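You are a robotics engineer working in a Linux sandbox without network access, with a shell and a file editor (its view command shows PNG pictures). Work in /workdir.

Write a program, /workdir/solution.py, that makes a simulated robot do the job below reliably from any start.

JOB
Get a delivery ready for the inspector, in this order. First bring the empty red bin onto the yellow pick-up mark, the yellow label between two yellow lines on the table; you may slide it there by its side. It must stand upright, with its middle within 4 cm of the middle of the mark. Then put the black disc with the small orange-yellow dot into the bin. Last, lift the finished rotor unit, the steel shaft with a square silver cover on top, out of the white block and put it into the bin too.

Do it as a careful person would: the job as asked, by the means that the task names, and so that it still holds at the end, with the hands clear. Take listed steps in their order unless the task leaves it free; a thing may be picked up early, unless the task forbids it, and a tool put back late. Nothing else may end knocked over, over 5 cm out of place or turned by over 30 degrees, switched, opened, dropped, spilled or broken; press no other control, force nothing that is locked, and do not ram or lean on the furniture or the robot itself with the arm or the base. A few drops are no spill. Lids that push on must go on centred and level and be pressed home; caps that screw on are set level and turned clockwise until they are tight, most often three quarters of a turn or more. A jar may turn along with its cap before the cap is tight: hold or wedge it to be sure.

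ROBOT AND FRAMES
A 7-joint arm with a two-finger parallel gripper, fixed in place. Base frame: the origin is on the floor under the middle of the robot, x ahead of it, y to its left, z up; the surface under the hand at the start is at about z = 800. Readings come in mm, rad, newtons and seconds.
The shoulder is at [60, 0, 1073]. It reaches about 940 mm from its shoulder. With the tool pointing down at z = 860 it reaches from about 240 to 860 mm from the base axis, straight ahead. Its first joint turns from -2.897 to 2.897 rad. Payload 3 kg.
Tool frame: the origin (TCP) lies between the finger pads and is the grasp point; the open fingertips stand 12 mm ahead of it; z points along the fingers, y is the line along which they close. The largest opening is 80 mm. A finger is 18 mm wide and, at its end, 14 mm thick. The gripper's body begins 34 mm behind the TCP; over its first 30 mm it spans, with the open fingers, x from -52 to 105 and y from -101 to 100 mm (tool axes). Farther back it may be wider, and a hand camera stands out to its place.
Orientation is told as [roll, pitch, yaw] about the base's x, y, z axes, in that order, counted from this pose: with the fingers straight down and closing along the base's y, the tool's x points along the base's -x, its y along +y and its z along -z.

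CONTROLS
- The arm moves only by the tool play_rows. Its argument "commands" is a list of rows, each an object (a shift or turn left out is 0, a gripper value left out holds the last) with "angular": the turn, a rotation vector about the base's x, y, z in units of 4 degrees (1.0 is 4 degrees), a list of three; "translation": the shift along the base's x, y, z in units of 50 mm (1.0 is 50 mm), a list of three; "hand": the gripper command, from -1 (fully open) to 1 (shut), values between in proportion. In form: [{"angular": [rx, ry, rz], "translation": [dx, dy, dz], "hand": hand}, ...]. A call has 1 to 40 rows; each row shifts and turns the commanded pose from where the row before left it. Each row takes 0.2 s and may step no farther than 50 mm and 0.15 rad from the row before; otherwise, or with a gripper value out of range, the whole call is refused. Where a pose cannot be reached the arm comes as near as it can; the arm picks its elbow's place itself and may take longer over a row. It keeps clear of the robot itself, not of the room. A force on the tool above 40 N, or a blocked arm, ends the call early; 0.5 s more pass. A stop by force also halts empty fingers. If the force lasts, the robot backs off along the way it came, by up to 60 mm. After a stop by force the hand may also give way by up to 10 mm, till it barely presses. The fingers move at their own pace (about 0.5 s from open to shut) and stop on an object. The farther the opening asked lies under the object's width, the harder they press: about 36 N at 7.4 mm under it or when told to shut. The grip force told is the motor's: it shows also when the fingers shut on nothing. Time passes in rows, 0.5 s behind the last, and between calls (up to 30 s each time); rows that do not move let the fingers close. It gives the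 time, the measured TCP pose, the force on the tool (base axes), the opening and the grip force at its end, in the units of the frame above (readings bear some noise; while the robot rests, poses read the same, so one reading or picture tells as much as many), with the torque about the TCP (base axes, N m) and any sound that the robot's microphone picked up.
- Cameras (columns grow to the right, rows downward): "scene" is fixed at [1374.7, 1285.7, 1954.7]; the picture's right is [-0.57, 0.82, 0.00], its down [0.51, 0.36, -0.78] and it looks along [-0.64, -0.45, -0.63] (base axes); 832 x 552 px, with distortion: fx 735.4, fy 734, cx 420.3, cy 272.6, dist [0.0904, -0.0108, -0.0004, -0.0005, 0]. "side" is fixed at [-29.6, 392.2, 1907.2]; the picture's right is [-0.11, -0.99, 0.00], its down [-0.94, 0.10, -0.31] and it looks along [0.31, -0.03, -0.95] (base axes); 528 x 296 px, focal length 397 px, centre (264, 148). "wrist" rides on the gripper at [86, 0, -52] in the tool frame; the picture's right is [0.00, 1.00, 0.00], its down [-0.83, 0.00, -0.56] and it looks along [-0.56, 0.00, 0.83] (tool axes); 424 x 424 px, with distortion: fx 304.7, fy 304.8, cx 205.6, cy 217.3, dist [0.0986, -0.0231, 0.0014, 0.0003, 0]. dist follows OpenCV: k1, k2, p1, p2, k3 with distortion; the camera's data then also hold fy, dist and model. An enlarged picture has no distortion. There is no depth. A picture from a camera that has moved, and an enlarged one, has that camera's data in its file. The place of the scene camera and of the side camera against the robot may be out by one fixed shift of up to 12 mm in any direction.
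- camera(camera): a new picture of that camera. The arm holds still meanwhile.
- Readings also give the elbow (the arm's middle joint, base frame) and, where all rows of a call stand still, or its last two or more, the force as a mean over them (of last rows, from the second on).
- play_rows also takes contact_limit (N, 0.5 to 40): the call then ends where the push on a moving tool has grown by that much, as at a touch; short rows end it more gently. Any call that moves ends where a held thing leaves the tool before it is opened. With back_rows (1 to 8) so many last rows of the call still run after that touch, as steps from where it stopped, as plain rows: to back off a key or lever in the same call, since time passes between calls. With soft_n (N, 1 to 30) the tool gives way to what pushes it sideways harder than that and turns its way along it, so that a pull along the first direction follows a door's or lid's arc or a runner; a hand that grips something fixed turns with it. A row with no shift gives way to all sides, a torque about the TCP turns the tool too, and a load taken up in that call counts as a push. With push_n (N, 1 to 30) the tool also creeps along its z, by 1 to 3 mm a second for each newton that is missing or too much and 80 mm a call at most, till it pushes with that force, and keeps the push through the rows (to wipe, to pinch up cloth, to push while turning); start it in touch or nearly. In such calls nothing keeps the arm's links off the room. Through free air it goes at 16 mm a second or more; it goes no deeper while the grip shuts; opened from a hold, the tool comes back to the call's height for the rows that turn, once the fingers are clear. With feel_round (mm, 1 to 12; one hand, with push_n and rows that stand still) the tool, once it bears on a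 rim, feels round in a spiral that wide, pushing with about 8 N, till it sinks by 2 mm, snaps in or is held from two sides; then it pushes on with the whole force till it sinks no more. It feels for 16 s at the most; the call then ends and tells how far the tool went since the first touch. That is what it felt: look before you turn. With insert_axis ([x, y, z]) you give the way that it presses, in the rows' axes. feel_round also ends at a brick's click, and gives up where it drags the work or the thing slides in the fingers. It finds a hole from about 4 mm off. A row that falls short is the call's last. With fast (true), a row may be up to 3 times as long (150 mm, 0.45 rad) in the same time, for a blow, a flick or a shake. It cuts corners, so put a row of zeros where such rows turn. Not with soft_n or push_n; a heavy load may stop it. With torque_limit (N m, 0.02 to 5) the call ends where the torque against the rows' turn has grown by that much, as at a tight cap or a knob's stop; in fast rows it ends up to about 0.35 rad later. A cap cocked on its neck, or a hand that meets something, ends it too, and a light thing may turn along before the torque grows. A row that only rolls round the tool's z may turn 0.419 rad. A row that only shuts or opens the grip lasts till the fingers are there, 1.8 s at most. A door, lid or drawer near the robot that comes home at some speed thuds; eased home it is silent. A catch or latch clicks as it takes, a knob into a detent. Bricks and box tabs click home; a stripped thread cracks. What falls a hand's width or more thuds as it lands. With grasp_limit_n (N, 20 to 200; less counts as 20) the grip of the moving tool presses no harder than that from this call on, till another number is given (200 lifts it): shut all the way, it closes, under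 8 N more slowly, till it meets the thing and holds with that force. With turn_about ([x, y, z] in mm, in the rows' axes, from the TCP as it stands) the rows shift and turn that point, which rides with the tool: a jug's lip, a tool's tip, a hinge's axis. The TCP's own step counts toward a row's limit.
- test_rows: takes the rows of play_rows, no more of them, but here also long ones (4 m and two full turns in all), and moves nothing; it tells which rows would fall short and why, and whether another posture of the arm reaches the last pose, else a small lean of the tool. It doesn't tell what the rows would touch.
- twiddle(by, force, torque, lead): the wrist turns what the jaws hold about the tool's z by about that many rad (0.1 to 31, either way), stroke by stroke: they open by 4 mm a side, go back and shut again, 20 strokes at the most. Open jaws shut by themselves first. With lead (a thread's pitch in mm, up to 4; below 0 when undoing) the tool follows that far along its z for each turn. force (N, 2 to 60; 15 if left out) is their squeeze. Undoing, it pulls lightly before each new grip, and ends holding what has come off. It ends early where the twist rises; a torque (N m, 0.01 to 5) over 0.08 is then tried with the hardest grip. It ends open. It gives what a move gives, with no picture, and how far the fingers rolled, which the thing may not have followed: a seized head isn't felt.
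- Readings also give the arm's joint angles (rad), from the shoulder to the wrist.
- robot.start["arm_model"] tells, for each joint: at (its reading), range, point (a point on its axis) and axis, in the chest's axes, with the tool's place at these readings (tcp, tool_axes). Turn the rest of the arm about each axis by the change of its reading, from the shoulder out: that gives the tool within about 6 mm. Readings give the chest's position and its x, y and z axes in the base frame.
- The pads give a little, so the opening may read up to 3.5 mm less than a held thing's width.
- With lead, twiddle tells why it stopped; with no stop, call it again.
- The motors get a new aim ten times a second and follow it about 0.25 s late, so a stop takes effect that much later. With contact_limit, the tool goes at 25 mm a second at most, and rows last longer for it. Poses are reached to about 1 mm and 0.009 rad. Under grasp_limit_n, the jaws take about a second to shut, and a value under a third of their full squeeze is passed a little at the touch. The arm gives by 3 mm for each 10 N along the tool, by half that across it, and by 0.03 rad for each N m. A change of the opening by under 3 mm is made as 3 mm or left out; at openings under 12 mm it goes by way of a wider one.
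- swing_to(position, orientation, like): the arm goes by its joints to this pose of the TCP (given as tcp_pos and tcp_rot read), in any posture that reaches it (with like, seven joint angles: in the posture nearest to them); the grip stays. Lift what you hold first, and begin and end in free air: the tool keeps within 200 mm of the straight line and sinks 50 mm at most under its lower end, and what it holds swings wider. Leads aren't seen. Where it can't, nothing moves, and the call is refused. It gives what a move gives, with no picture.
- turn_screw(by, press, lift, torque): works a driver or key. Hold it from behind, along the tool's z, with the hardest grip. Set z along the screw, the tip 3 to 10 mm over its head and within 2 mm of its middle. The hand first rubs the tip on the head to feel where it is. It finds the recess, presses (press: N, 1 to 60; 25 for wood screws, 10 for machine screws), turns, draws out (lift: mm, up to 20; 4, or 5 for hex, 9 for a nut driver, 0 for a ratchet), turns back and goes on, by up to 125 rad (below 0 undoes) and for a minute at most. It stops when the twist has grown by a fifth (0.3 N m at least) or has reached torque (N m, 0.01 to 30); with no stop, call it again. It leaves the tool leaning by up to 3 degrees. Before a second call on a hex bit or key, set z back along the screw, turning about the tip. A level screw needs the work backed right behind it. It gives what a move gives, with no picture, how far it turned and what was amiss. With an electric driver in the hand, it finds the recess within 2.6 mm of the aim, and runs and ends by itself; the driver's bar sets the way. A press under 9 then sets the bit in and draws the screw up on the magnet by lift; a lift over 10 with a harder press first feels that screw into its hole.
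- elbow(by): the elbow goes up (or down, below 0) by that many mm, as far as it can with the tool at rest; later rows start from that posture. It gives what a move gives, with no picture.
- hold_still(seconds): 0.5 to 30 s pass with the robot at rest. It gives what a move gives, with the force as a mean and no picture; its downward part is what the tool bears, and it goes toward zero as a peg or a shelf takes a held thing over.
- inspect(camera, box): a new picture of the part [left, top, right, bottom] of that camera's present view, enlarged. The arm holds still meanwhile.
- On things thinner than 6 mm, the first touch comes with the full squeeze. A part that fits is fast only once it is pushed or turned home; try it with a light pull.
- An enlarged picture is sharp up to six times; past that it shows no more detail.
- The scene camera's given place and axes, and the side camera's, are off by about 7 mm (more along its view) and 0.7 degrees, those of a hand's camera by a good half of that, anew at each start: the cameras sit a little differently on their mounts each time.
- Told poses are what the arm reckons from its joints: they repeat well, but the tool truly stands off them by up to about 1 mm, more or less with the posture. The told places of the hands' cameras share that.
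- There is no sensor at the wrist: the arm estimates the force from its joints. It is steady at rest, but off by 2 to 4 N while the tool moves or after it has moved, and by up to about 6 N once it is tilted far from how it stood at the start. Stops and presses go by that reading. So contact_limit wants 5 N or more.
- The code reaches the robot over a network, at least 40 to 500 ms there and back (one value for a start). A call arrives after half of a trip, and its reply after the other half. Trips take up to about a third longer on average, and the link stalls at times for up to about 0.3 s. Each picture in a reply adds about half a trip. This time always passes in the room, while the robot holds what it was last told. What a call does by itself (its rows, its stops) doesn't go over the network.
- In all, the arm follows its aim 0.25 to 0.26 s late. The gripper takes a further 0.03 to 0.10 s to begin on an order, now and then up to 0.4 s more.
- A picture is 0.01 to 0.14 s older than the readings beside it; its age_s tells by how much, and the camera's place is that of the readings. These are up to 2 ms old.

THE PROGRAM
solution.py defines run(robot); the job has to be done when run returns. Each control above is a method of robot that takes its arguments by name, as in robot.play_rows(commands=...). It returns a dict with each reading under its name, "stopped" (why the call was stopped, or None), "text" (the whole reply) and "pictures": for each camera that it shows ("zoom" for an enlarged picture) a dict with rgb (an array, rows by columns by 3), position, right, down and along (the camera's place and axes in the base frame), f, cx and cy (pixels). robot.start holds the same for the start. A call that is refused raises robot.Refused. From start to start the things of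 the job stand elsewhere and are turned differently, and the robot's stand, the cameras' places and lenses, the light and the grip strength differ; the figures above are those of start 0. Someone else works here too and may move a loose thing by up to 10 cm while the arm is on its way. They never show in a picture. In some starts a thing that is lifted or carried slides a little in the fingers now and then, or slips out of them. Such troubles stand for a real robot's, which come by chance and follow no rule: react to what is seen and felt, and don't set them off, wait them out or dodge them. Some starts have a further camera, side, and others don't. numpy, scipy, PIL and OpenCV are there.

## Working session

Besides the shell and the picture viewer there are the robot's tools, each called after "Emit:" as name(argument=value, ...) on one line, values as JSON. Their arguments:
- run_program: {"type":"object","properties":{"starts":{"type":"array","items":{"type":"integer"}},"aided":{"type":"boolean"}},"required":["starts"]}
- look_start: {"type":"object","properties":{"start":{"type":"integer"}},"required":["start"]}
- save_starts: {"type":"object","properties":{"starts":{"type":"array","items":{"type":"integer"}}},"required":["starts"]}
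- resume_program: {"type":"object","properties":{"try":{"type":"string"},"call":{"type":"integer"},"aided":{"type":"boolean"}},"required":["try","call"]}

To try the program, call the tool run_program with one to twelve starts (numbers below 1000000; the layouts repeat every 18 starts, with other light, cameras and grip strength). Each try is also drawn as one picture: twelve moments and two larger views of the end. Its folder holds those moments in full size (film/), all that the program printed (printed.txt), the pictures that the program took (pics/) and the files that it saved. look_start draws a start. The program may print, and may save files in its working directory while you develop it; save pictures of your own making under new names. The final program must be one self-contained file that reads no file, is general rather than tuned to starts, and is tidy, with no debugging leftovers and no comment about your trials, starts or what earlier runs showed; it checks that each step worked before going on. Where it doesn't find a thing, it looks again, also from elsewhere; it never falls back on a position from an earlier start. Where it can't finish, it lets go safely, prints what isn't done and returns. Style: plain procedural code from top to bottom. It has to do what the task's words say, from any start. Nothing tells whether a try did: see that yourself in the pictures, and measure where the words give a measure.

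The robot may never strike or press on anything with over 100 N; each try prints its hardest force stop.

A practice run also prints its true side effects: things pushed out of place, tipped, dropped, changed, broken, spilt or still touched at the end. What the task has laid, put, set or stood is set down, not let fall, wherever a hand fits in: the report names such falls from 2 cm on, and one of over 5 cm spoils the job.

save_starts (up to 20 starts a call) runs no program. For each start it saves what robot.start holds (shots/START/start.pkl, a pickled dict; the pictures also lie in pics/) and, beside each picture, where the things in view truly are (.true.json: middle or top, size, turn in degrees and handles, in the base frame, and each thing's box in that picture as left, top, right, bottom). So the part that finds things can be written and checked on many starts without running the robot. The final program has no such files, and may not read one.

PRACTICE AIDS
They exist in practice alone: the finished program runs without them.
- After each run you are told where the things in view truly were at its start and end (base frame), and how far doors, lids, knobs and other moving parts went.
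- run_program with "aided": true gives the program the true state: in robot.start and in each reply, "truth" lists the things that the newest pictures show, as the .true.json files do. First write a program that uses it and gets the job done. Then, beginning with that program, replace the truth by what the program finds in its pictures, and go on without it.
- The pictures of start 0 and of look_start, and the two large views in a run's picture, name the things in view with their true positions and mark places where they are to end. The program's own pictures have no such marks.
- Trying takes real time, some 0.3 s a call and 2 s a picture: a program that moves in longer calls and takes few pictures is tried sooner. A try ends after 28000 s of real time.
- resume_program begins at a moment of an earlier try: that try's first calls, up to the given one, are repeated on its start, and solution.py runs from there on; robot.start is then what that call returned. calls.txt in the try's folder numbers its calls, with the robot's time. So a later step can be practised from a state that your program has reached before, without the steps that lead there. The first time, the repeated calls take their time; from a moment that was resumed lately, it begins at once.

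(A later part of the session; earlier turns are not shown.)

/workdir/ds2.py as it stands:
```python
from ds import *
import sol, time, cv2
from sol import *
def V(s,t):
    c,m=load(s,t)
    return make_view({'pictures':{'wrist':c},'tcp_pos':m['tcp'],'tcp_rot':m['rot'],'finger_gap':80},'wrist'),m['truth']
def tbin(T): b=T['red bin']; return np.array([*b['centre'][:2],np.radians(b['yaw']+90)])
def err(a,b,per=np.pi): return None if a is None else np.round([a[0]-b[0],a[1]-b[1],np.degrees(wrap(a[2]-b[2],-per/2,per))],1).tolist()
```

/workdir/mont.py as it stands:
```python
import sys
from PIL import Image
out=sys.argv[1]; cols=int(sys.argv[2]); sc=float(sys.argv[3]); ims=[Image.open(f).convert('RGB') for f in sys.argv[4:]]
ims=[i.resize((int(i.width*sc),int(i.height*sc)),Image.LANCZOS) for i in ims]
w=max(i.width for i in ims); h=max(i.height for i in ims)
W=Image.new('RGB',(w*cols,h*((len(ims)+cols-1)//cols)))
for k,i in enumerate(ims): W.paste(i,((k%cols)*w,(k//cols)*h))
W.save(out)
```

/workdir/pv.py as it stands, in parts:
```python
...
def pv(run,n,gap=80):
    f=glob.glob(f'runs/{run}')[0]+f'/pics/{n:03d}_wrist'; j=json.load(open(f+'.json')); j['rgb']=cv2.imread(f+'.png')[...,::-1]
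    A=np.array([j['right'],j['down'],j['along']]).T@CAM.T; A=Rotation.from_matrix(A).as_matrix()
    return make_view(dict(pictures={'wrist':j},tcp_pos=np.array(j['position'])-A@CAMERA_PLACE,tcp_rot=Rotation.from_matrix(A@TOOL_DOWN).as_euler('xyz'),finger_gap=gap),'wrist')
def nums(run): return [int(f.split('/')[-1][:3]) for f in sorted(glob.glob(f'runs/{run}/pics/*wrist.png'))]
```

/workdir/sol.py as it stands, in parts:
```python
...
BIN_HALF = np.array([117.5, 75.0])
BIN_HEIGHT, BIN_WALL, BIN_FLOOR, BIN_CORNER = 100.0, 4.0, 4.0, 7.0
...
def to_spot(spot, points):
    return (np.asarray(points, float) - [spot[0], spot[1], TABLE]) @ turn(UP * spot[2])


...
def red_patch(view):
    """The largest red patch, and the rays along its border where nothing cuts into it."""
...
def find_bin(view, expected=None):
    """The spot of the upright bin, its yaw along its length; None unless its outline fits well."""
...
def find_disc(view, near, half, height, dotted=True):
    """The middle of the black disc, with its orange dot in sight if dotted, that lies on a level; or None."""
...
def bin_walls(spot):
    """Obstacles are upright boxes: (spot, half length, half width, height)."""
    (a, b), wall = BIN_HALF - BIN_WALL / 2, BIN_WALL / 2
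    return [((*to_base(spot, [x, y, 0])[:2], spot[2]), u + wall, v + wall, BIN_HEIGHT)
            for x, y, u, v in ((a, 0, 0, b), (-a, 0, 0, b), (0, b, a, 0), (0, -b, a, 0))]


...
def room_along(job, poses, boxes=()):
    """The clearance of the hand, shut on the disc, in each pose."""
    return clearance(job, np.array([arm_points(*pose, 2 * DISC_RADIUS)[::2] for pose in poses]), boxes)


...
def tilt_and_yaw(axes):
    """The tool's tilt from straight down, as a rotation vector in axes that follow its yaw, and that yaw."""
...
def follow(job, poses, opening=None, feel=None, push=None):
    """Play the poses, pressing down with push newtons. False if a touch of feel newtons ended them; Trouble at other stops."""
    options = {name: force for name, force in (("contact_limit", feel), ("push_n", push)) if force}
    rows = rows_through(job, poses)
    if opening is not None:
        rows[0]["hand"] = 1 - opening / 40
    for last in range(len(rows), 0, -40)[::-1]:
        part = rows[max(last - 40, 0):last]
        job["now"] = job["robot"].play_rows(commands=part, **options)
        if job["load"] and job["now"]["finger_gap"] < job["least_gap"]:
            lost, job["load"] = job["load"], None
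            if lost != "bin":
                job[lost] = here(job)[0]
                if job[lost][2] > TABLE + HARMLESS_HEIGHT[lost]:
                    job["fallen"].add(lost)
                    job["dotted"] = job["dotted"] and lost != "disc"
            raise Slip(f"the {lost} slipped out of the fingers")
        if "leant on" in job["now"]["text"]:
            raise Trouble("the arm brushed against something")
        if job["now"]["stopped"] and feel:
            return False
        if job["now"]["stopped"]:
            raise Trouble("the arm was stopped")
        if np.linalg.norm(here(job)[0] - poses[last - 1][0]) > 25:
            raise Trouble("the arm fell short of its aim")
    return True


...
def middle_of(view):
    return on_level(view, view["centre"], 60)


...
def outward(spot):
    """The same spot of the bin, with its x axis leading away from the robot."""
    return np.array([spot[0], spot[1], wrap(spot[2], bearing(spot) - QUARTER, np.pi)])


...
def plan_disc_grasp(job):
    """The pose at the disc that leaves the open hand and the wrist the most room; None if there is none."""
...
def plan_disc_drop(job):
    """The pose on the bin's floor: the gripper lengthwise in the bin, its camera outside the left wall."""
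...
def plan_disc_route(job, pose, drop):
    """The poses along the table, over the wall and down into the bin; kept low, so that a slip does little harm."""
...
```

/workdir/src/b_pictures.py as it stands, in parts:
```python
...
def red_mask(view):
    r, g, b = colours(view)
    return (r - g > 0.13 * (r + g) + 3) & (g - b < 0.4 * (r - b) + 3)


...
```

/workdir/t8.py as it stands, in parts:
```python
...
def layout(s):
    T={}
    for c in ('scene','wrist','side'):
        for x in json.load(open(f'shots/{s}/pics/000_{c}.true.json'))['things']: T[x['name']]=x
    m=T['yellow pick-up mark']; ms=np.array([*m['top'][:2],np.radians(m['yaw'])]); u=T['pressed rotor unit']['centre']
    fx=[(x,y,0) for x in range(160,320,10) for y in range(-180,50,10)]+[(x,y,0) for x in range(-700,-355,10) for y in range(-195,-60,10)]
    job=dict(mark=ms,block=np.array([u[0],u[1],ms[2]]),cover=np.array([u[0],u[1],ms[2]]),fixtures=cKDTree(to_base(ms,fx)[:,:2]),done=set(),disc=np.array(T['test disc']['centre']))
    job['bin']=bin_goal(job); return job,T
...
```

Emit:
run_program(starts=[128,129,130,131,132,133,134,135,136,137,138,139])

```text
start 128: the program ran to its end; ended at 193 s after 88 calls; force stops 0; side effects: none; picture: runs/058_start128/film.png
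truly, at the start (base frame, mm): red bin middle [306.0, 552.0, 850.0], turned -120.0 degrees; yellow pick-up mark top [617.0, 602.0, 800.0], turned -45.0 degrees; test disc middle [25.0, 611.0, 806.0], turned 136.0 degrees; pressed rotor unit middle [144.0, 672.0, 886.0], turned -45.0 degrees; back cover of the pressed unit middle [144.0, 672.0, 949.0], turned to 0.0 degrees (shut 0.0, open 360.0)
truly, at the end (base frame, mm): red bin middle [602.0, 584.0, 850.0], turned 135.0 degrees; yellow pick-up mark top [617.0, 602.0, 800.0], turned -45.0 degrees; test disc middle [581.0, 606.0, 810.0], turned 63.0 degrees; pressed rotor unit middle [607.0, 564.0, 831.0], turned -123.0 degrees; arbor press ram middle [714.0, 361.0, 1123.0], slid to 0.0 (shut 0.0, open 39.0); arbor press lever middle [751.0, 333.0, 1228.0], turned to -0.0 degrees (shut 0.0, open 90.0); back cover of the pressed unit middle [650.0, 607.0, 846.0], turned to 0.3 degrees (shut 0.0, open 360.0); bench scale middle [460.0, 261.0, 809.0], turned -45.0 degrees
truly, parts that move: back cover of the pressed unit turns from 0 (shut) to 360 (open) degrees: 0 at the start, -2.4 to 0.4 on the way, 0.3 at the end; arbor press ram slides from 0 (shut) to 39 (open) mm: 0 at the start, 0 to 0 on the way, 0 at the end; red emergency stop slides from 0 (shut) to 8 (open) mm: 0 at the start, 0 to 0 on the way, 0 at the end; press power switch turns from 0 (shut) to 90 (open) degrees: 90 at the start, 90 to 90 on the way, 90 at the end; arbor press lever turns from 0 (shut) to 90 (open) degrees: -0 at the start, -0 to -0 on the way, -0 at the end; counter reset button slides from 0 (shut) to 4 (open) mm: -0 at the start, -0 to -0 on the way, -0 at the end; press button slides from 0 (shut) to 4 (open) mm: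 -0 at the start, -0 to -0 on the way, -0 at the end; back button slides from 0 (shut) to 4 (open) mm: -0 at the start, -0 to -0 on the way, -0 at the end
Trouble: the fingers missed the disc.
Done: the bin is on the mark, with the disc and the unit in it.

start 129: the program ran to its end; ended at 163 s after 76 calls; force stops 0; side effects: none; picture: runs/058_start129/film.png
truly, at the start (base frame, mm): red bin middle [313.0, 281.0, 850.0], turned 178.0 degrees; yellow pick-up mark top [581.0, 567.0, 800.0], turned -45.0 degrees; test disc middle [83.0, 429.0, 806.0], turned -174.0 degrees; pressed rotor unit middle [206.0, 539.0, 886.0], turned -45.0 degrees; back cover of the pressed unit middle [206.0, 539.0, 949.0], turned to 0.0 degrees (shut 0.0, open 360.0); white unit stand middle [206.0, 539.0, 834.0], turned -45.0 degrees; red emergency stop middle [191.0, 750.0, 858.0], slid to 0.0 (shut 0.0, open 8.0); press power switch middle [124.0, 761.0, 844.0], turned to 90.0 degrees (shut 0.0, open 90.0)
truly, at the end (base frame, mm): red bin middle [584.0, 569.0, 850.0], turned 135.0 degrees; yellow pick-up mark top [581.0, 567.0, 800.0], turned -45.0 degrees; test disc middle [564.0, 593.0, 810.0], turned 127.0 degrees; pressed rotor unit middle [586.0, 551.0, 831.0], turned -179.0 degrees; arbor press ram middle [679.0, 325.0, 1123.0], slid to 0.0 (shut 0.0, open 39.0); arbor press lever middle [715.0, 298.0, 1228.0], turned to -0.0 degrees (shut 0.0, open 90.0); back cover of the pressed unit middle [630.0, 594.0, 846.0], turned to 15.1 degrees (shut 0.0, open 360.0)
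truly, parts that move: back cover of the pressed unit turns from 0 (shut) to 360 (open) degrees: 0 at the start, -0.1 to 15.1 on the way, 15.1 at the end; red emergency stop slides from 0 (shut) to 8 (open) mm: 0 at the start, 0 to 0 on the way, 0 at the end; press power switch turns from 0 (shut) to 90 (open) degrees: 90 at the start, 90 to 90 on the way, 90 at the end; arbor press ram slides from 0 (shut) to 39 (open) mm: 0 at the start, 0 to 0 on the way, 0 at the end; arbor press lever turns from 0 (shut) to 90 (open) degrees: -0 at the start, -0 to -0 on the way, -0 at the end; counter reset button slides from 0 (shut) to 4 (open) mm: -0 at the start, -0 to -0 on the way, -0 at the end; press button slides from 0 (shut) to 4 (open) mm: -0 at the start, -0 to -0 on the way, -0 at the end; back button slides from 0 (shut) to 4 (open) mm: -0 at the start, -0 to -0 on the way, -0 at the end
Done: the bin is on the mark, with the disc and the unit in it.

start 130: the program ran to its end; ended at 193 s after 83 calls; force stops 0; side effects: pressed rotor unit was let fall 3 cm into its place; picture: runs/058_start130/film.png
truly, at the start (base frame, mm): red bin middle [396.0, 246.0, 850.0], turned -15.0 degrees; yellow pick-up mark top [812.0, 40.0, 800.0], turned -90.0 degrees; test disc middle [396.0, 580.0, 806.0], turned 13.0 degrees; pressed rotor unit middle [527.0, 472.0, 886.0], turned -90.0 degrees; back cover of the pressed unit middle [527.0, 472.0, 949.0], turned to 0.0 degrees (shut 0.0, open 360.0); white unit stand middle [527.0, 472.0, 834.0], turned -90.0 degrees
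truly, at the end (base frame, mm): red bin middle [816.0, 45.0, 850.0], turned -89.0 degrees; yellow pick-up mark top [812.0, 40.0, 800.0], turned -90.0 degrees; test disc middle [819.0, 76.0, 810.0], turned -60.0 degrees; pressed rotor unit middle [805.0, 27.0, 831.0], turned 172.0 degrees; arbor press ram middle [710.0, -200.0, 1123.0], slid to 0.0 (shut 0.0, open 39.0); arbor press lever middle [716.0, -245.0, 1228.0], turned to -0.0 degrees (shut 0.0, open 90.0); back cover of the pressed unit middle [866.0, 22.0, 846.0], turned to 3.9 degrees (shut 0.0, open 360.0); bench scale middle [460.0, -46.0, 809.0], turned -92.0 degrees
truly, parts that move: back cover of the pressed unit turns from 0 (shut) to 360 (open) degrees: 0 at the start, -1 to 3.9 on the way, 3.9 at the end; bench scale tare button slides from 0 (shut) to 2 (open) mm: -0 at the start, -0 to -0 on the way, -0 at the end; red emergency stop slides from 0 (shut) to 8 (open) mm: 0 at the start, 0 to 0 on the way, 0 at the end; press power switch turns from 0 (shut) to 90 (open) degrees: 90 at the start, 90 to 90 on the way, 90 at the end; arbor press ram slides from 0 (shut) to 39 (open) mm: 0 at the start, 0 to 0 on the way, 0 at the end; arbor press lever turns from 0 (shut) to 90 (open) degrees: -0 at the start, -0 to -0 on the way, -0 at the end; press button slides from 0 (shut) to 4 (open) mm: -0 at the start, -0 to -0 on the way, -0 at the end; back button slides from 0 (shut) to 4 (open) mm: -0 at the start, -0 to -0 on the way, -0 at the end
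Trouble: the disc slipped out of the fingers.
Trouble: the unit slipped out of the fingers.
Done: the bin is on the mark, with the disc and the unit in it.

start 131: the program ran to its end; ended at 157 s after 80 calls; force stops 0; side effects: none; picture: runs/058_start131/film.png
truly, at the start (base frame, mm): red bin middle [475.0, 412.0, 850.0], turned 11.0 degrees; yellow pick-up mark top [617.0, 602.0, 800.0], turned -45.0 degrees; test disc middle [187.0, 491.0, 806.0], turned 134.0 degrees; pressed rotor unit middle [268.0, 548.0, 886.0], turned -45.0 degrees; back cover of the pressed unit middle [268.0, 548.0, 949.0], turned to 0.0 degrees (shut 0.0, open 360.0); white unit stand middle [268.0, 548.0, 834.0], turned -45.0 degrees; arbor press ram middle [714.0, 361.0, 1123.0], slid to 0.0 (shut 0.0, open 39.0)
truly, at the end (base frame, mm): red bin middle [598.0, 584.0, 850.0], turned -45.0 degrees; yellow pick-up mark top [617.0, 602.0, 800.0], turned -45.0 degrees; test disc middle [578.0, 609.0, 810.0], turned 44.0 degrees; pressed rotor unit middle [601.0, 566.0, 831.0], turned -149.0 degrees; arbor press ram middle [714.0, 361.0, 1123.0], slid to 0.0 (shut 0.0, open 39.0); arbor press lever middle [751.0, 333.0, 1228.0], turned to -0.0 degrees (shut 0.0, open 90.0); back cover of the pressed unit middle [645.0, 609.0, 846.0], turned to 5.9 degrees (shut 0.0, open 360.0); white unit stand middle [268.0, 548.0, 834.0], turned -45.0 degrees
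truly, parts that move: back cover of the pressed unit turns from 0 (shut) to 360 (open) degrees: 0 at the start, -0.7 to 5.9 on the way, 5.9 at the end; arbor press ram slides from 0 (shut) to 39 (open) mm: 0 at the start, 0 to 0 on the way, 0 at the end; arbor press lever turns from 0 (shut) to 90 (open) degrees: -0 at the start, -0 to -0 on the way, -0 at the end; bench scale tare button slides from 0 (shut) to 2 (open) mm: -0 at the start, -0 to -0 on the way, -0 at the end; gauge measure button slides from 0 (shut) to 4 (open) mm: -0 at the start, -0 to -0 on the way, -0 at the end; balancer lid turns from 0 (shut) to 95 (open) degrees: -0 at the start, -0 to -0 on the way, -0 at the end; balancer spindle turns from 0 (shut) to 360 (open) degrees: 0 at the start, 0 to 0 on the way, 0 at the end; red emergency stop slides from 0 (shut) to 8 (open) mm: 0 at the start, 0 to 0 on the way, 0 at the end
Done: the bin is on the mark, with the disc and the unit in it.

start 132: the program ran to its end; ended at 229 s after 106 calls; force stops 0; side effects: red bin is still touched; picture: runs/058_start132/film.png
truly, at the start (base frame, mm): red bin middle [469.0, 557.0, 850.0], turned -145.0 degrees; yellow pick-up mark top [581.0, 638.0, 800.0], turned -45.0 degrees; test disc middle [56.0, 590.0, 806.0], turned -107.0 degrees; pressed rotor unit middle [217.0, 599.0, 886.0], turned -45.0 degrees; bench scale middle [534.0, 188.0, 809.0], turned -45.0 degrees; bench scale tare button middle [512.0, 88.0, 819.0], slid to -0.0 (shut 0.0, open 2.0); arbor press ram middle [679.0, 396.0, 1123.0], slid to 0.0 (shut 0.0, open 39.0); arbor press lever middle [715.0, 369.0, 1228.0], turned to -0.0 degrees (shut 0.0, open 90.0); gauge measure button middle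 [610.0, 19.0, 842.0], slid to -0.0 (shut 0.0, open 4.0); gauge probe middle [703.0, 5.0, 955.0], slid to -0.0 (shut 0.0, open 60.0)
truly, at the end (base frame, mm): red bin middle [133.0, 257.0, 824.0], turned -169.0 degrees; yellow pick-up mark top [581.0, 638.0, 800.0], turned -45.0 degrees; test disc middle [304.0, 357.0, 806.0], turned 103.0 degrees; pressed rotor unit middle [217.0, 599.0, 886.0], turned -45.0 degrees; bench scale middle [548.0, 167.0, 809.0], turned -41.0 degrees; back cover of the pressed unit middle [217.0, 599.0, 949.0], turned to 0.0 degrees (shut 0.0, open 360.0)
truly, parts that move: bench scale tare button slides from 0 (shut) to 2 (open) mm: -0 at the start, -0 to -0 on the way, -0 at the end; arbor press ram slides from 0 (shut) to 39 (open) mm: 0 at the start, 0 to 0 on the way, 0 at the end; arbor press lever turns from 0 (shut) to 90 (open) degrees: -0 at the start, -0 to -0 on the way, -0 at the end; gauge measure button slides from 0 (shut) to 4 (open) mm: -0 at the start, -0 to -0 on the way, -0 at the end; gauge probe slides from 0 (shut) to 60 (open) mm: -0 at the start, -0 to -0 on the way, -0 at the end; back cover of the pressed unit turns from 0 (shut) to 360 (open) degrees: 0 at the start, 0 to 0 on the way, 0 at the end; red emergency stop slides from 0 (shut) to 8 (open) mm: 0 at the start, 0 to 0 on the way, 0 at the end; press power switch turns from 0 (shut) to 90 (open) degrees: 90 at the start, 90 to 90 on the way, 90 at the end
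Trouble: the disc slipped out of the fingers.
Trouble: the disc slipped out of the fingers.
Trouble: the disc slipped out of the fingers.
Trouble: the disc slipped out of the fingers.
Trouble: the bin is no longer where it was.
Trouble: the arm fell short of its aim.
Trouble: the arm fell short of its aim.
Trouble: the arm fell short of its aim.
Trouble: the arm fell short of its aim.
Trouble: the arm fell short of its aim.
Not done: the bin is not on the mark; the disc is not in the bin; the rotor unit is not in the bin.

start 133: the program ran to its end; ended at 179 s after 83 calls; force stops 0; side effects: none; picture: runs/058_start133/film.png
truly, at the start (base frame, mm): red bin middle [281.0, 450.0, 850.0], turned -28.0 degrees; yellow pick-up mark top [581.0, 638.0, 800.0], turned -45.0 degrees; test disc middle [218.0, 633.0, 806.0], turned -7.0 degrees; pressed rotor unit middle [117.0, 699.0, 886.0], turned -45.0 degrees; arbor press ram middle [679.0, 396.0, 1123.0], slid to 0.0 (shut 0.0, open 39.0); arbor press lever middle [715.0, 368.0, 1228.0], turned to -0.0 degrees (shut 0.0, open 90.0); back cover of the pressed unit middle [117.0, 699.0, 949.0], turned to 0.0 degrees (shut 0.0, open 360.0); bench scale middle [433.0, 288.0, 809.0], turned -45.0 degrees
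truly, at the end (base frame, mm): red bin middle [566.0, 619.0, 850.0], turned -46.0 degrees; yellow pick-up mark top [581.0, 638.0, 800.0], turned -45.0 degrees; test disc middle [547.0, 646.0, 810.0], turned -173.0 degrees; pressed rotor unit middle [570.0, 599.0, 831.0], turned -131.0 degrees; arbor press ram middle [679.0, 396.0, 1123.0], slid to 0.0 (shut 0.0, open 39.0); arbor press lever middle [715.0, 368.0, 1228.0], turned to -0.0 degrees (shut 0.0, open 90.0); back cover of the pressed unit middle [615.0, 641.0, 846.0], turned to 1.6 degrees (shut 0.0, open 360.0); bench scale middle [433.0, 288.0, 809.0], turned -45.0 degrees
truly, parts that move: arbor press ram slides from 0 (shut) to 39 (open) mm: 0 at the start, 0 to 0 on the way, 0 at the end; arbor press lever turns from 0 (shut) to 90 (open) degrees: -0 at the start, -0 to -0 on the way, -0 at the end; back cover of the pressed unit turns from 0 (shut) to 360 (open) degrees: 0 at the start, -0.1 to 1.6 on the way, 1.6 at the end; bench scale tare button slides from 0 (shut) to 2 (open) mm: -0 at the start, -0 to -0 on the way, -0 at the end; red emergency stop slides from 0 (shut) to 8 (open) mm: 0 at the start, 0 to 0 on the way, 0 at the end; press power switch turns from 0 (shut) to 90 (open) degrees: 90 at the start, 90 to 90 on the way, 90 at the end; counter reset button slides from 0 (shut) to 4 (open) mm: -0 at the start, -0 to -0 on the way, -0 at the end; press button slides from 0 (shut) to 4 (open) mm: -0 at the start, -0 to -0 on the way, -0 at the end
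Trouble: the fingers missed the bin's wall.
Done: the bin is on the mark, with the disc and the unit in it.

start 134: the program ran to its end; ended at 161 s after 77 calls; force stops 0; side effects: none; picture: runs/058_start134/film.png
truly, at the start (base frame, mm): red bin middle [295.0, 479.0, 850.0], turned 123.0 degrees; yellow pick-up mark top [510.0, 567.0, 800.0], turned -45.0 degrees; test disc middle [26.0, 494.0, 806.0], turned -125.0 degrees; pressed rotor unit middle [65.0, 610.0, 886.0], turned -45.0 degrees; back cover of the pressed unit middle [65.0, 610.0, 949.0], turned to 0.0 degrees (shut 0.0, open 360.0); white unit stand middle [65.0, 610.0, 834.0], turned -45.0 degrees
truly, at the end (base frame, mm): red bin middle [511.0, 567.0, 850.0], turned 134.0 degrees; yellow pick-up mark top [510.0, 567.0, 800.0], turned -45.0 degrees; test disc middle [492.0, 588.0, 810.0], turned 145.0 degrees; pressed rotor unit middle [518.0, 543.0, 831.0], turned -130.0 degrees; arbor press ram middle [608.0, 326.0, 1123.0], slid to 0.0 (shut 0.0, open 39.0); arbor press lever middle [644.0, 298.0, 1228.0], turned to -0.0 degrees (shut 0.0, open 90.0); back cover of the pressed unit middle [562.0, 585.0, 846.0], turned to 1.7 degrees (shut 0.0, open 360.0)
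truly, parts that move: back cover of the pressed unit turns from 0 (shut) to 360 (open) degrees: 0 at the start, -0.1 to 2.4 on the way, 1.7 at the end; arbor press ram slides from 0 (shut) to 39 (open) mm: 0 at the start, 0 to 0 on the way, 0 at the end; arbor press lever turns from 0 (shut) to 90 (open) degrees: -0 at the start, -0 to -0 on the way, -0 at the end; red emergency stop slides from 0 (shut) to 8 (open) mm: 0 at the start, 0 to 0 on the way, 0 at the end; press power switch turns from 0 (shut) to 90 (open) degrees: 90 at the start, 90 to 90 on the way, 90 at the end; bench scale tare button slides from 0 (shut) to 2 (open) mm: -0 at the start, -0 to -0 on the way, -0 at the end; counter reset button slides from 0 (shut) to 4 (open) mm: -0 at the start, -0 to -0 on the way, -0 at the end; press button slides from 0 (shut) to 4 (open) mm: -0 at the start, -0 to -0 on the way, -0 at the end
Done: the bin is on the mark, with the disc and the unit in it.

start 135: the program ran to its end; ended at 171 s after 81 calls; force stops 0; side effects: none; picture: runs/058_start135/film.png
truly, at the start (base frame, mm): red bin middle [371.0, 412.0, 850.0], turned -136.0 degrees; yellow pick-up mark top [617.0, 602.0, 800.0], turned -45.0 degrees; test disc middle [240.0, 332.0, 806.0], turned 145.0 degrees; pressed rotor unit middle [202.0, 576.0, 886.0], turned -45.0 degrees; back cover of the pressed unit middle [202.0, 576.0, 949.0], turned to 0.0 degrees (shut 0.0, open 360.0); white unit stand middle [202.0, 576.0, 834.0], turned -45.0 degrees; red emergency stop middle [226.0, 785.0, 858.0], slid to 0.0 (shut 0.0, open 8.0); press power switch middle [160.0, 796.0, 844.0], turned to 90.0 degrees (shut 0.0, open 90.0); arbor press ram middle [714.0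, 361.0, 1123.0], slid to 0.0 (shut 0.0, open 39.0)
truly, at the end (base frame, mm): red bin middle [595.0, 590.0, 850.0], turned 136.0 degrees; yellow pick-up mark top [617.0, 602.0, 800.0], turned -45.0 degrees; test disc middle [576.0, 611.0, 810.0], turned 115.0 degrees; pressed rotor unit middle [602.0, 570.0, 831.0], turned -163.0 degrees; arbor press ram middle [714.0, 361.0, 1123.0], slid to 0.0 (shut 0.0, open 39.0); arbor press lever middle [751.0, 333.0, 1228.0], turned to -0.0 degrees (shut 0.0, open 90.0); back cover of the pressed unit middle [645.0, 614.0, 846.0], turned to 10.0 degrees (shut 0.0, open 360.0)
truly, parts that move: back cover of the pressed unit turns from 0 (shut) to 360 (open) degrees: 0 at the start, 0 to 10 on the way, 10 at the end; red emergency stop slides from 0 (shut) to 8 (open) mm: 0 at the start, 0 to 0 on the way, 0 at the end; press power switch turns from 0 (shut) to 90 (open) degrees: 90 at the start, 90 to 90 on the way, 90 at the end; arbor press ram slides from 0 (shut) to 39 (open) mm: 0 at the start, 0 to 0 on the way, 0 at the end; arbor press lever turns from 0 (shut) to 90 (open) degrees: -0 at the start, -0 to -0 on the way, -0 at the end; counter reset button slides from 0 (shut) to 4 (open) mm: -0 at the start, -0 to -0 on the way, -0 at the end; press button slides from 0 (shut) to 4 (open) mm: -0 at the start, -0 to -0 on the way, -0 at the end; back button slides from 0 (shut) to 4 (open) mm: -0 at the start, -0 to -0 on the way, -0 at the end
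Done: the bin is on the mark, with the disc and the unit in it.

start 136: the program ran to its end; ended at 192 s after 86 calls; force stops 0; side effects: none; picture: runs/058_start136/film.png
truly, at the start (base frame, mm): red bin middle [271.0, 471.0, 850.0], turned -28.0 degrees; yellow pick-up mark top [581.0, 638.0, 800.0], turned -45.0 degrees; test disc middle [205.0, 631.0, 806.0], turned -60.0 degrees; pressed rotor unit middle [116.0, 699.0, 886.0], turned -45.0 degrees; back cover of the pressed unit middle [116.0, 699.0, 949.0], turned to 0.0 degrees (shut 0.0, open 360.0); white unit stand middle [116.0, 699.0, 834.0], turned -45.0 degrees
truly, at the end (base frame, mm): red bin middle [563.0, 621.0, 850.0], turned -45.0 degrees; yellow pick-up mark top [581.0, 638.0, 800.0], turned -45.0 degrees; test disc middle [542.0, 641.0, 810.0], turned -107.0 degrees; pressed rotor unit middle [570.0, 599.0, 831.0], turned -123.0 degrees; arbor press ram middle [679.0, 396.0, 1123.0], slid to 0.0 (shut 0.0, open 39.0); arbor press lever middle [715.0, 369.0, 1228.0], turned to -0.0 degrees (shut 0.0, open 90.0); back cover of the pressed unit middle [614.0, 642.0, 846.0], turned to 0.1 degrees (shut 0.0, open 360.0); bench scale middle [433.0, 288.0, 809.0], turned -45.0 degrees
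truly, parts that move: back cover of the pressed unit turns from 0 (shut) to 360 (open) degrees: 0 at the start, -3 to 0.1 on the way, 0.1 at the end; arbor press ram slides from 0 (shut) to 39 (open) mm: 0 at the start, 0 to 0 on the way, 0 at the end; bench scale tare button slides from 0 (shut) to 2 (open) mm: -0 at the start, -0 to -0 on the way, -0 at the end; red emergency stop slides from 0 (shut) to 8 (open) mm: 0 at the start, 0 to 0 on the way, 0 at the end; arbor press lever turns from 0 (shut) to 90 (open) degrees: -0 at the start, -0 to -0 on the way, -0 at the end; press power switch turns from 0 (shut) to 90 (open) degrees: 90 at the start, 90 to 90 on the way, 90 at the end; counter reset button slides from 0 (shut) to 4 (open) mm: -0 at the start, -0 to -0 on the way, -0 at the end; press button slides from 0 (shut) to 4 (open) mm: -0 at the start, -0 to -0 on the way, -0 at the end
Trouble: the fingers missed the disc.
Done: the bin is on the mark, with the disc and the unit in it.

start 137: the program ran to its end; ended at 320 s after 145 calls; force stops 0; side effects: none; picture: runs/058_start137/film.png
truly, at the start (base frame, mm): red bin middle [310.0, 766.0, 850.0], turned -123.0 degrees; yellow pick-up mark top [546.0, 673.0, 800.0], turned -45.0 degrees; test disc middle [151.0, 459.0, 806.0], turned -71.0 degrees; pressed rotor unit middle [51.0, 765.0, 886.0], turned -45.0 degrees; arbor press ram middle [643.0, 431.0, 1123.0], slid to 0.0 (shut 0.0, open 39.0); arbor press lever middle [680.0, 404.0, 1228.0], turned to -0.0 degrees (shut 0.0, open 90.0); gauge probe middle [668.0, 40.0, 955.0], slid to -0.0 (shut 0.0, open 60.0); bench scale tare button middle [346.0, 254.0, 819.0], slid to -0.0 (shut 0.0, open 2.0);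 gauge measure button middle [575.0, 54.0, 842.0], slid to -0.0 (shut 0.0, open 4.0); bench scale middle [368.0, 354.0, 809.0], turned -45.0 degrees
truly, at the end (base frame, mm): red bin middle [310.0, 766.0, 850.0], turned -123.0 degrees; yellow pick-up mark top [546.0, 673.0, 800.0], turned -45.0 degrees; test disc middle [151.0, 459.0, 806.0], turned -71.0 degrees; pressed rotor unit middle [51.0, 765.0, 886.0], turned -45.0 degrees; gauge probe middle [668.0, 40.0, 955.0], slid to -0.0 (shut 0.0, open 60.0); gauge measure button middle [575.0, 54.0, 842.0], slid to -0.0 (shut 0.0, open 4.0)
truly, parts that move: arbor press ram slides from 0 (shut) to 39 (open) mm: 0 at the start, 0 to 0 on the way, 0 at the end; arbor press lever turns from 0 (shut) to 90 (open) degrees: -0 at the start, -0 to -0 on the way, -0 at the end; gauge probe slides from 0 (shut) to 60 (open) mm: -0 at the start, -0 to -0 on the way, -0 at the end; bench scale tare button slides from 0 (shut) to 2 (open) mm: -0 at the start, -0 to -0 on the way, -0 at the end; gauge measure button slides from 0 (shut) to 4 (open) mm: -0 at the start, -0 to -0 on the way, -0 at the end; back cover of the pressed unit turns from 0 (shut) to 360 (open) degrees: 0 at the start, 0 to 0 on the way, 0 at the end; balancer lid turns from 0 (shut) to 95 (open) degrees: -0 at the start, -0 to -0 on the way, -0 at the end; balancer start button slides from 0 (shut) to 4 (open) mm: -0 at the start, -0 to -0 on the way, -0 at the end
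Trouble: the bin is nowhere to be seen.
Trouble: the bin is nowhere to be seen.
Trouble: the bin is nowhere to be seen.
Trouble: the bin is nowhere to be seen.
Trouble: the bin is nowhere to be seen.
Not done: the bin is not on the mark; the disc is not in the bin; the rotor unit is not in the bin.

start 138: the program ran to its end; ended at 163 s after 75 calls; force stops 0; side effects: none; picture: runs/058_start138/film.png
truly, at the start (base frame, mm): red bin middle [467.0, 560.0, 850.0], turned 51.0 degrees; yellow pick-up mark top [581.0, 567.0, 800.0], turned -45.0 degrees; test disc middle [-13.0, 518.0, 806.0], turned -49.0 degrees; pressed rotor unit middle [128.0, 617.0, 886.0], turned -45.0 degrees; bench scale middle [445.0, 206.0, 809.0], turned -45.0 degrees; arbor press ram middle [679.0, 326.0, 1123.0], slid to 0.0 (shut 0.0, open 39.0); bench scale tare button middle [423.0, 106.0, 819.0], slid to -0.0 (shut 0.0, open 2.0); arbor press lever middle [715.0, 298.0, 1228.0], turned to -0.0 degrees (shut 0.0, open 90.0); back cover of the pressed unit middle [128.0, 617.0, 949.0], turned to 0.0 degrees (shut 0.0, open 360.0)
truly, at the end (base frame, mm): red bin middle [583.0, 567.0, 850.0], turned 135.0 degrees; yellow pick-up mark top [581.0, 567.0, 800.0], turned -45.0 degrees; test disc middle [563.0, 589.0, 810.0], turned -124.0 degrees; pressed rotor unit middle [589.0, 546.0, 831.0], turned -150.0 degrees; arbor press ram middle [679.0, 326.0, 1123.0], slid to 0.0 (shut 0.0, open 39.0); arbor press lever middle [715.0, 298.0, 1228.0], turned to -0.0 degrees (shut 0.0, open 90.0); back cover of the pressed unit middle [632.0, 590.0, 846.0], turned to 6.6 degrees (shut 0.0, open 360.0)
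truly, parts that move: arbor press ram slides from 0 (shut) to 39 (open) mm: 0 at the start, 0 to 0 on the way, 0 at the end; bench scale tare button slides from 0 (shut) to 2 (open) mm: -0 at the start, -0 to -0 on the way, -0 at the end; arbor press lever turns from 0 (shut) to 90 (open) degrees: -0 at the start, -0 to -0 on the way, -0 at the end; back cover of the pressed unit turns from 0 (shut) to 360 (open) degrees: 0 at the start, 0 to 6.6 on the way, 6.6 at the end; red emergency stop slides from 0 (shut) to 8 (open) mm: 0 at the start, 0 to 0 on the way, 0 at the end; press power switch turns from 0 (shut) to 90 (open) degrees: 90 at the start, 90 to 90 on the way, 90 at the end; counter reset button slides from 0 (shut) to 4 (open) mm: -0 at the start, -0 to -0 on the way, -0 at the end; press button slides from 0 (shut) to 4 (open) mm: -0 at the start, -0 to -0 on the way, -0 at the end
Done: the bin is on the mark, with the disc and the unit in it.

start 139: the program ran to its end; ended at 253 s after 120 calls; force stops 0; side effects: none; picture: runs/058_start139/film.png
truly, at the start (base frame, mm): red bin middle [794.0, 172.0, 850.0], turned 2.0 degrees; yellow pick-up mark top [812.0, 40.0, 800.0], turned -90.0 degrees; test disc middle [379.0, 540.0, 806.0], turned -109.0 degrees; pressed rotor unit middle [527.0, 442.0, 886.0], turned -90.0 degrees; bench scale middle [460.0, -73.0, 809.0], turned -90.0 degrees; bench scale tare button middle [374.0, -128.0, 819.0], slid to -0.0 (shut 0.0, open 2.0); back cover of the pressed unit middle [527.0, 442.0, 949.0], turned to 0.0 degrees (shut 0.0, open 360.0); arbor press ram middle [710.0, -200.0, 1123.0], slid to 0.0 (shut 0.0, open 39.0)
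truly, at the end (base frame, mm): red bin middle [811.0, 56.0, 850.0], turned 90.0 degrees; test disc middle [812.0, 82.0, 810.0], turned 164.0 degrees; pressed rotor unit middle [799.0, 38.0, 831.0], turned 160.0 degrees; arbor press ram middle [710.0, -200.0, 1123.0], slid to 0.0 (shut 0.0, open 39.0); arbor press lever middle [716.0, -245.0, 1228.0], turned to -0.0 degrees (shut 0.0, open 90.0); back cover of the pressed unit middle [860.0, 36.0, 846.0], turned to 7.3 degrees (shut 0.0, open 360.0); bench scale middle [460.0, -73.0, 809.0], turned -90.0 degrees
truly, parts that move: bench scale tare button slides from 0 (shut) to 2 (open) mm: -0 at the start, -0 to -0 on the way, -0 at the end; back cover of the pressed unit turns from 0 (shut) to 360 (open) degrees: 0 at the start, 0 to 7.3 on the way, 7.3 at the end; arbor press ram slides from 0 (shut) to 39 (open) mm: 0 at the start, 0 to 0 on the way, 0 at the end; arbor press lever turns from 0 (shut) to 90 (open) degrees: -0 at the start, -0 to -0 on the way, -0 at the end; red emergency stop slides from 0 (shut) to 8 (open) mm: 0 at the start, 0 to 0 on the way, 0 at the end; press power switch turns from 0 (shut) to 90 (open) degrees: 90 at the start, 90 to 90 on the way, 90 at the end; counter reset button slides from 0 (shut) to 4 (open) mm: -0 at the start, -0 to -0 on the way, -0 at the end; press button slides from 0 (shut) to 4 (open) mm: -0 at the start, -0 to -0 on the way, -0 at the end
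Trouble: the fingers missed the disc.
Trouble: the disc slipped out of the fingers.
Trouble: the disc slipped out of the fingers.
Done: the bin is on the mark, with the disc and the unit in it.
```

View /workdir/runs/058_start132/film.png

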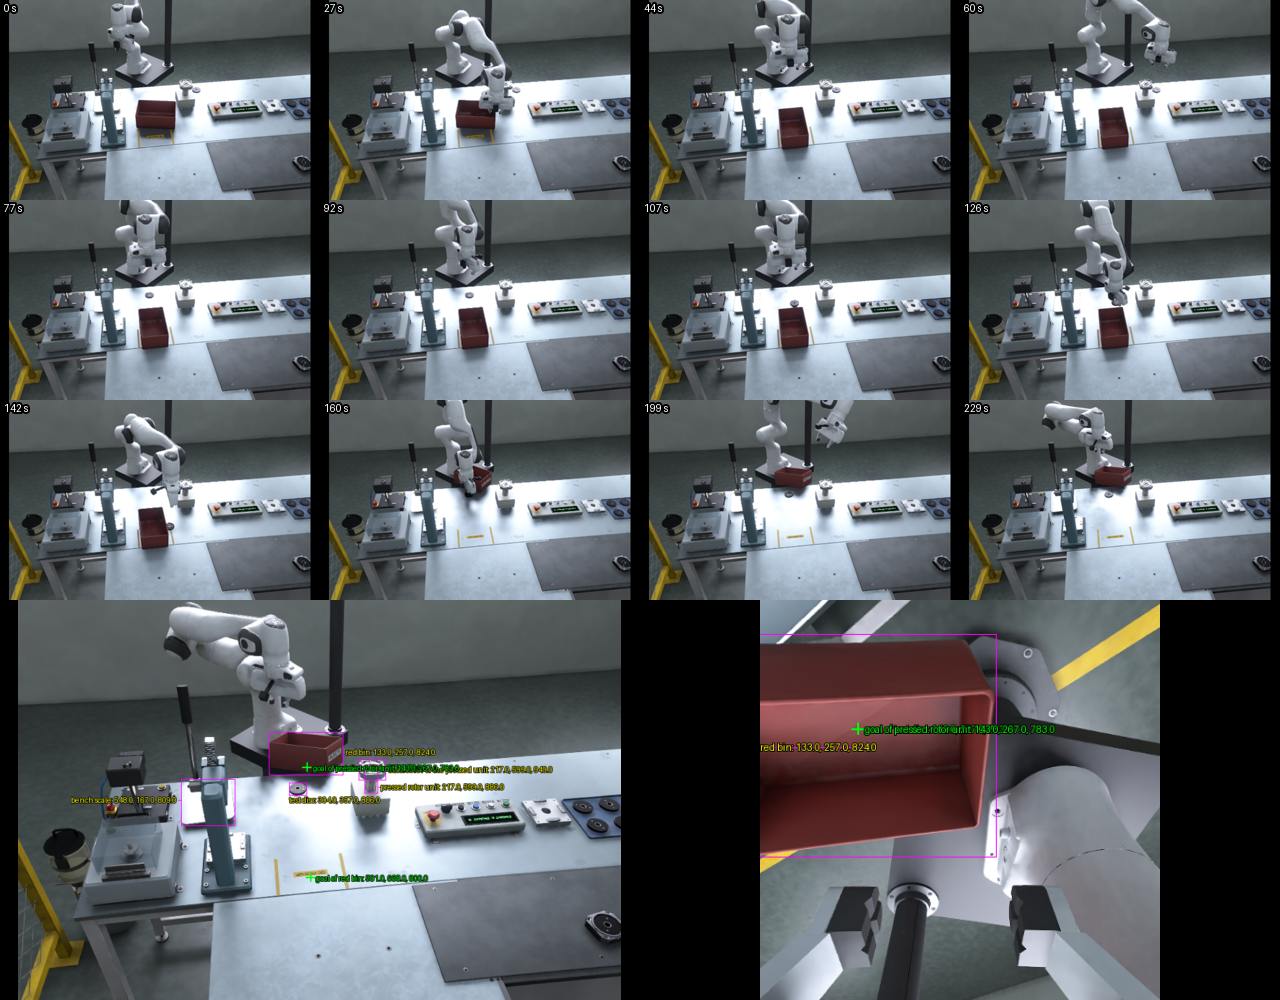

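```bash
cd /workdir; tr '\n' ';' < runs/058_start132/calls.txt | sed 's/play_rows/p/g; s/ s / /g; s/camera/c/g'; ls runs/058_start132/pics | grep png | tr '\n' ' '; echo; ls runs/058_start137/pics | grep png | head -12| tr '\n' ' '; cat pv.py; cat src/c_bin.py
```

```text
1 2.3 p;2 2.4 c;3 3.9 p;4 4.0 c;5 10.5 p;6 10.5 c;7 22.0 p;8 22.1 c;9 24.2 p;10 27.5 p;11 29.0 p;12 30.1 p;13 35.1 p;14 36.2 p;15 38.6 p;16 39.6 p;17 40.8 p;18 43.9 p;19 44.0 c;20 44.4 c;21 49.9 p;22 51.1 swing_to;23 51.2 c;24 53.2 p;25 53.4 c;26 60.4 p;27 61.8 p;28 64.8 p;29 66.3 p;30 71.9 p;31 73.9 p;32 75.0 p;33 77.2 p;34 77.3 c;35 77.7 c;36 82.7 p;37 82.7 c;38 85.0 p;39 85.1 c;40 92.1 p;41 93.5 p;42 96.4 p;43 97.9 p;44 100.6 p;45 102.8 p;46 104.0 p;47 106.5 p;48 106.6 c;49 107.0 c;50 111.4 p;51 111.5 c;52 118.4 p;53 119.8 p;54 122.8 p;55 124.3 p;56 125.8 p;57 125.9 c;58 129.0 p;59 130.2 p;60 133.4 p;61 133.5 c;62 133.9 c;63 138.1 p;64 138.2 c;65 142.3 p;66 143.7 p;67 148.9 p;68 150.3 p;69 154.3 p;70 160.4 p;71 162.4 p;72 163.6 p;73 166.4 p;74 166.5 c;75 170.7 p;76 170.8 c;77 174.5 p;78 174.6 c;79 179.3 p;80 179.4 c;81 185.5 p;82 185.6 c;83 186.6 p;84 187.8 p;85 192.3 p;86 194.8 swing_to;87 194.8 c;88 198.8 p;89 198.8 c;90 202.6 p;91 202.6 c;92 203.6 p;93 207.8 p;94 207.9 c;95 211.7 p;96 211.8 c;97 215.3 p;98 215.4 c;99 216.4 p;100 220.6 p;101 220.7 c;102 224.5 p;103 224.6 c;104 228.2 p;105 228.2 c;106 229.2 p;000_scene.png 000_side.png 000_wrist.png 002_wrist.png 004_wrist.png 007_wrist.png 010_wrist.png 024_wrist.png 025_scene.png 029_wrist.png 031_wrist.png 044_wrist.png 045_scene.png 047_wrist.png 050_wrist.png 062_wrist.png 063_scene.png 065_wrist.png 073_scene.png 078_wrist.png 079_scene.png 081_wrist.png 094_wrist.png 097_wrist.png 099_wrist.png 101_wrist.png 104_wrist.png 109_wrist.png 112_wrist.png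 114_wrist.png 117_wrist.png 120_wrist.png 122_wrist.png 125_wrist.png 128_wrist.png 130_wrist.png 
000_scene.png 000_side.png 000_wrist.png 002_wrist.png 006_wrist.png 009_wrist.png 012_wrist.png 014_wrist.png 017_wrist.png 019_wrist.png 023_wrist.png 026_wrist.png # views from the pics folder of any run
from ds2 import *
import glob
CAM=np.array([[0,1,0],[-np.cos(CAMERA_TILT),0,-np.sin(CAMERA_TILT)],[-np.sin(CAMERA_TILT),0,np.cos(CAMERA_TILT)]]).T
def pv(run,n,gap=80):
    f=glob.glob(f'runs/{run}')[0]+f'/pics/{n:03d}_wrist'; j=json.load(open(f+'.json')); j['rgb']=cv2.imread(f+'.png')[...,::-1]
    A=np.array([j['right'],j['down'],j['along']]).T@CAM.T; A=Rotation.from_matrix(A).as_matrix()
    return make_view(dict(pictures={'wrist':j},tcp_pos=np.array(j['position'])-A@CAMERA_PLACE,tcp_rot=Rotation.from_matrix(A@TOOL_DOWN).as_euler('xyz'),finger_gap=gap),'wrist')
def nums(run): return [int(f.split('/')[-1][:3]) for f in sorted(glob.glob(f'runs/{run}/pics/*wrist.png'))]
# ---------------------------------------------------------------- finding the bin

def bin_corners():
    angles = np.concatenate([k * QUARTER + np.linspace(0, QUARTER, 3) for k in range(4)])
    signs = np.repeat([[1, 1], [-1, 1], [-1, -1], [1, -1]], 3, axis=0)
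    ring = signs * (BIN_HALF - BIN_CORNER) + BIN_CORNER * np.stack([np.cos(angles), np.sin(angles)], -1)
    return np.array([[x, y, z] for z in (0, BIN_HEIGHT) for x, y in ring])


def beyond_outline(view, spot, flat):
    """By how many pixels points of the picture lie outside the outline of a bin at spot."""
    corners = flatten(view, to_base(spot, bin_corners()))
    hull = corners[cv2.convexHull(corners.astype(np.float32), returnPoints=False)[:, 0]]
    sides = np.roll(hull, -1, 0) - hull
    normals = sides[:, ::-1] * [1, -1] / (np.linalg.norm(sides, axis=1, keepdims=True) + 1e-9)
    return (flat @ normals.T - (hull * normals).sum(1)).max(-1) * view["focal"][0]


def red_patch(view):
    """The largest red patch, and the rays along its border where nothing cuts into it."""
    mask = ndimage.binary_opening(ndimage.binary_closing(red_mask(view), iterations=2), iterations=2)
    labels, count = ndimage.label(mask)
    sizes = np.bincount(labels.ravel())[1:]
    if count == 0 or sizes.max() < 300:
        return np.zeros_like(mask), None
    patch = ndimage.binary_fill_holes(labels == 1 + sizes.argmax())
    hull = cv2.convexHull(np.argwhere(patch)[:, ::-1].astype(np.int32))
    filled = cv2.fillConvexPoly(np.zeros(patch.shape, np.uint8), hull, 1)
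    outer = ~ndimage.binary_erosion(filled, iterations=4) & ndimage.binary_erosion(view["free"], iterations=5)
    border = np.argwhere(patch & ~ndimage.binary_erosion(patch) & outer)[:, ::-1]
    return patch, rays(view, border[::1 + len(border) // 400])[:, :2] if len(border) > 40 else None


def find_bin(view, expected=None):
    """The spot of the upright bin, its yaw along its length; None unless its outline fits well."""
    patch, border = red_patch(view)
    if border is None:
        return None
    probes = np.argwhere(view["free"])[::37, ::-1]
    red, flat = patch[probes[:, 1], probes[:, 0]], rays(view, probes)[:, :2]
    middle = on_level(view, np.argwhere(patch).mean(0)[::-1], 0.6 * BIN_HEIGHT)
    slack = 6 * view["focal"][0] / np.linalg.norm(middle - view["place"])
    guesses = [(middle[0], middle[1], yaw) for yaw in np.arange(6) * np.pi / 6]
    best, best_overlap = None, 0.8
    for guess in guesses if expected is None else [expected] + guesses:
        spot = np.array(guess, float)
        for scale in (3 * slack, slack / 3):
            spot = least_squares(lambda s: beyond_outline(view, s, border) + 1, spot, loss="cauchy",
                                 f_scale=scale, x_scale=[100, 100, 1], max_nfev=25).x
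        inside = beyond_outline(view, spot, flat) < 0
        overlap = (inside & red).sum() / max((inside | red).sum(), 1)
        if overlap > best_overlap + 0.02 and np.mean(np.abs(beyond_outline(view, spot, border)) < 2 * slack) > 0.8:
            best, best_overlap = spot, overlap
    return best


def fit_mount(views, spot):
    """The hand camera's mounting error, from views of the bin from opposite sides; None if they disagree."""
    borders = [red_patch(view)[1] for view in views]
    spread = np.array([3.5, 3.5, 5.5, 0.006, 0.006, 0.006, 0.5])

    def misfit(x):
        edges = [beyond_outline(corrected(v, x), x[7:], b) + 0.5 + x[6] for v, b in zip(views, borders)]
        edges = np.concatenate(edges)
        return np.concatenate([np.arcsinh(edges) / 3, x[:7] / spread])

    fit = least_squares(misfit, np.concatenate([np.zeros(7), spot]), loss="soft_l1",
                        x_scale=np.concatenate([spread, [5, 5, 0.03]]))
    return fit.x, np.abs(fit.fun[:-7]).mean() * 3
```

```bash
cd /workdir && cat > t24.py <<'E'
from pv import *
from t8 import layout
job,T=layout(6)
job['bin']=np.array(find_bin(pv('058_start132',78))); print('bin',job['bin'])
v=pv('058_start132',81); job['disc']=find_disc(v,middle_of(v),400,0); print('disc',job['disc'],to_spot(outward(job['bin']),job['disc']))
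pose,drop=plan_disc_grasp(job),plan_disc_drop(job)
print('pose',np.round(to_spot(outward(job['bin']),pose[0])),[np.round(x,2) for x in tilt_and_yaw(pose[1])],outward(job['bin'])[2])
along,over,down=plan_disc_route(job,pose,drop)
box=[(job['bin'],*BIN_HALF,BIN_HEIGHT)]
for name,ps in (('along',along),('over',over)):
    a=room_along(job,ps,box); b=room_along(job,ps,bin_walls(job['bin']))
    print(name,len(ps)); print(np.round(a).astype(int)); print(np.round(b).astype(int)); print([tuple(int(x) for x in to_spot(outward(job['bin']),p[0])) for p in ps[::3]])
E
python t24.py; python mont.py v/m.png 3 0.55 runs/058_start132/film/08_142s.png runs/058_start132/film/09_160s.png runs/058_start132/pics/081_wrist.png
```

```text
bin [568.82499692 605.86618589   0.80392574]
disc [468.97425 657.2903  806.5    ] [-32.25518883 107.58352088   6.5       ]
pose [-32. 109.  14.] [array([0.  , 0.12, 0.  ]), np.float64(2.37)] 0.8039257373112234
along 41
[  0   0   0   0   0   6   3  -1  13  42  62  66  72  86 106  94  85  81
  72  63  60  58  36  14   9   9   9   9   4   8  17  23  14   1   1   1
   2   6  11  16  23]
[ 21  21  17   7   0   6   3  -1  13  42  62  66  72  86 106  94  85  81
  72  63  60  58  36  14   9   9   9   9   4   8  17  23  14   1   1   1
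   2   6  11  16  23]
[(-32, 108, 42), (-89, 101, 42), (-174, 90, 42), (-260, 79, 42), (-345, 68, 42), (-389, 64, 42), (-350, 75, 42), (-311, 85, 42), (-272, 95, 42), (-233, 105, 42), (-194, 115, 42), (-155, 126, 42), (-116, 136, 42), (-77, 146, 42)]
over 8
[28 51 61 61 40 18 17 17]
[28 51 61 61 40 18 17 36]
[(-65, 149, 71), (-65, 149, 129), (-14, 59, 129)]
```

```bash
cd /workdir && grep -n "def red_mask" -A14 src/b_pictures.py; sed -n '/^def colours/,$p' src/b_pictures.py | tail -60; cat > t25.py <<'E'
from pv import *
run='058_start137'
ims=[]
for n in nums(run)[1:5]:
    v=pv(run,n); p,b=red_patch(v)
    ims.append(np.vstack([v['rgb'].astype(np.uint8),np.dstack([red_mask(v)*255,p*255,p*0]).astype(np.uint8)]))
    print(n,find_bin(v),p.sum())
cv2.imwrite('v/m.png',cv2.resize(np.hstack(ims),None,fx=.75,fy=.75)[...,::-1])
E
python t25.py
```

```text
73:def red_mask(view):
74-    r, g, b = colours(view)
75-    return (r - g > 0.13 * (r + g) + 3) & (g - b < 0.4 * (r - b) + 3)
76-
77-
78-def yellow_mask(view):
79-    r, g, b = colours(view)
80-    return (np.minimum(r, g) - b > 0.16 * (r + g) / 2 + 8) & (g > 0.62 * r)
81-
82-
def colours(view):
    """Red, green and blue, smoothed a little."""
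    return cv2.GaussianBlur(view["rgb"], (0, 0), 0.7).transpose(2, 0, 1)


def red_mask(view):
    r, g, b = colours(view)
    return (r - g > 0.13 * (r + g) + 3) & (g - b < 0.4 * (r - b) + 3)


def yellow_mask(view):
    r, g, b = colours(view)
    return (np.minimum(r, g) - b > 0.16 * (r + g) / 2 + 8) & (g > 0.62 * r)


2 None 2381
6 None 2938
9 None 2315
12 None 2720
```

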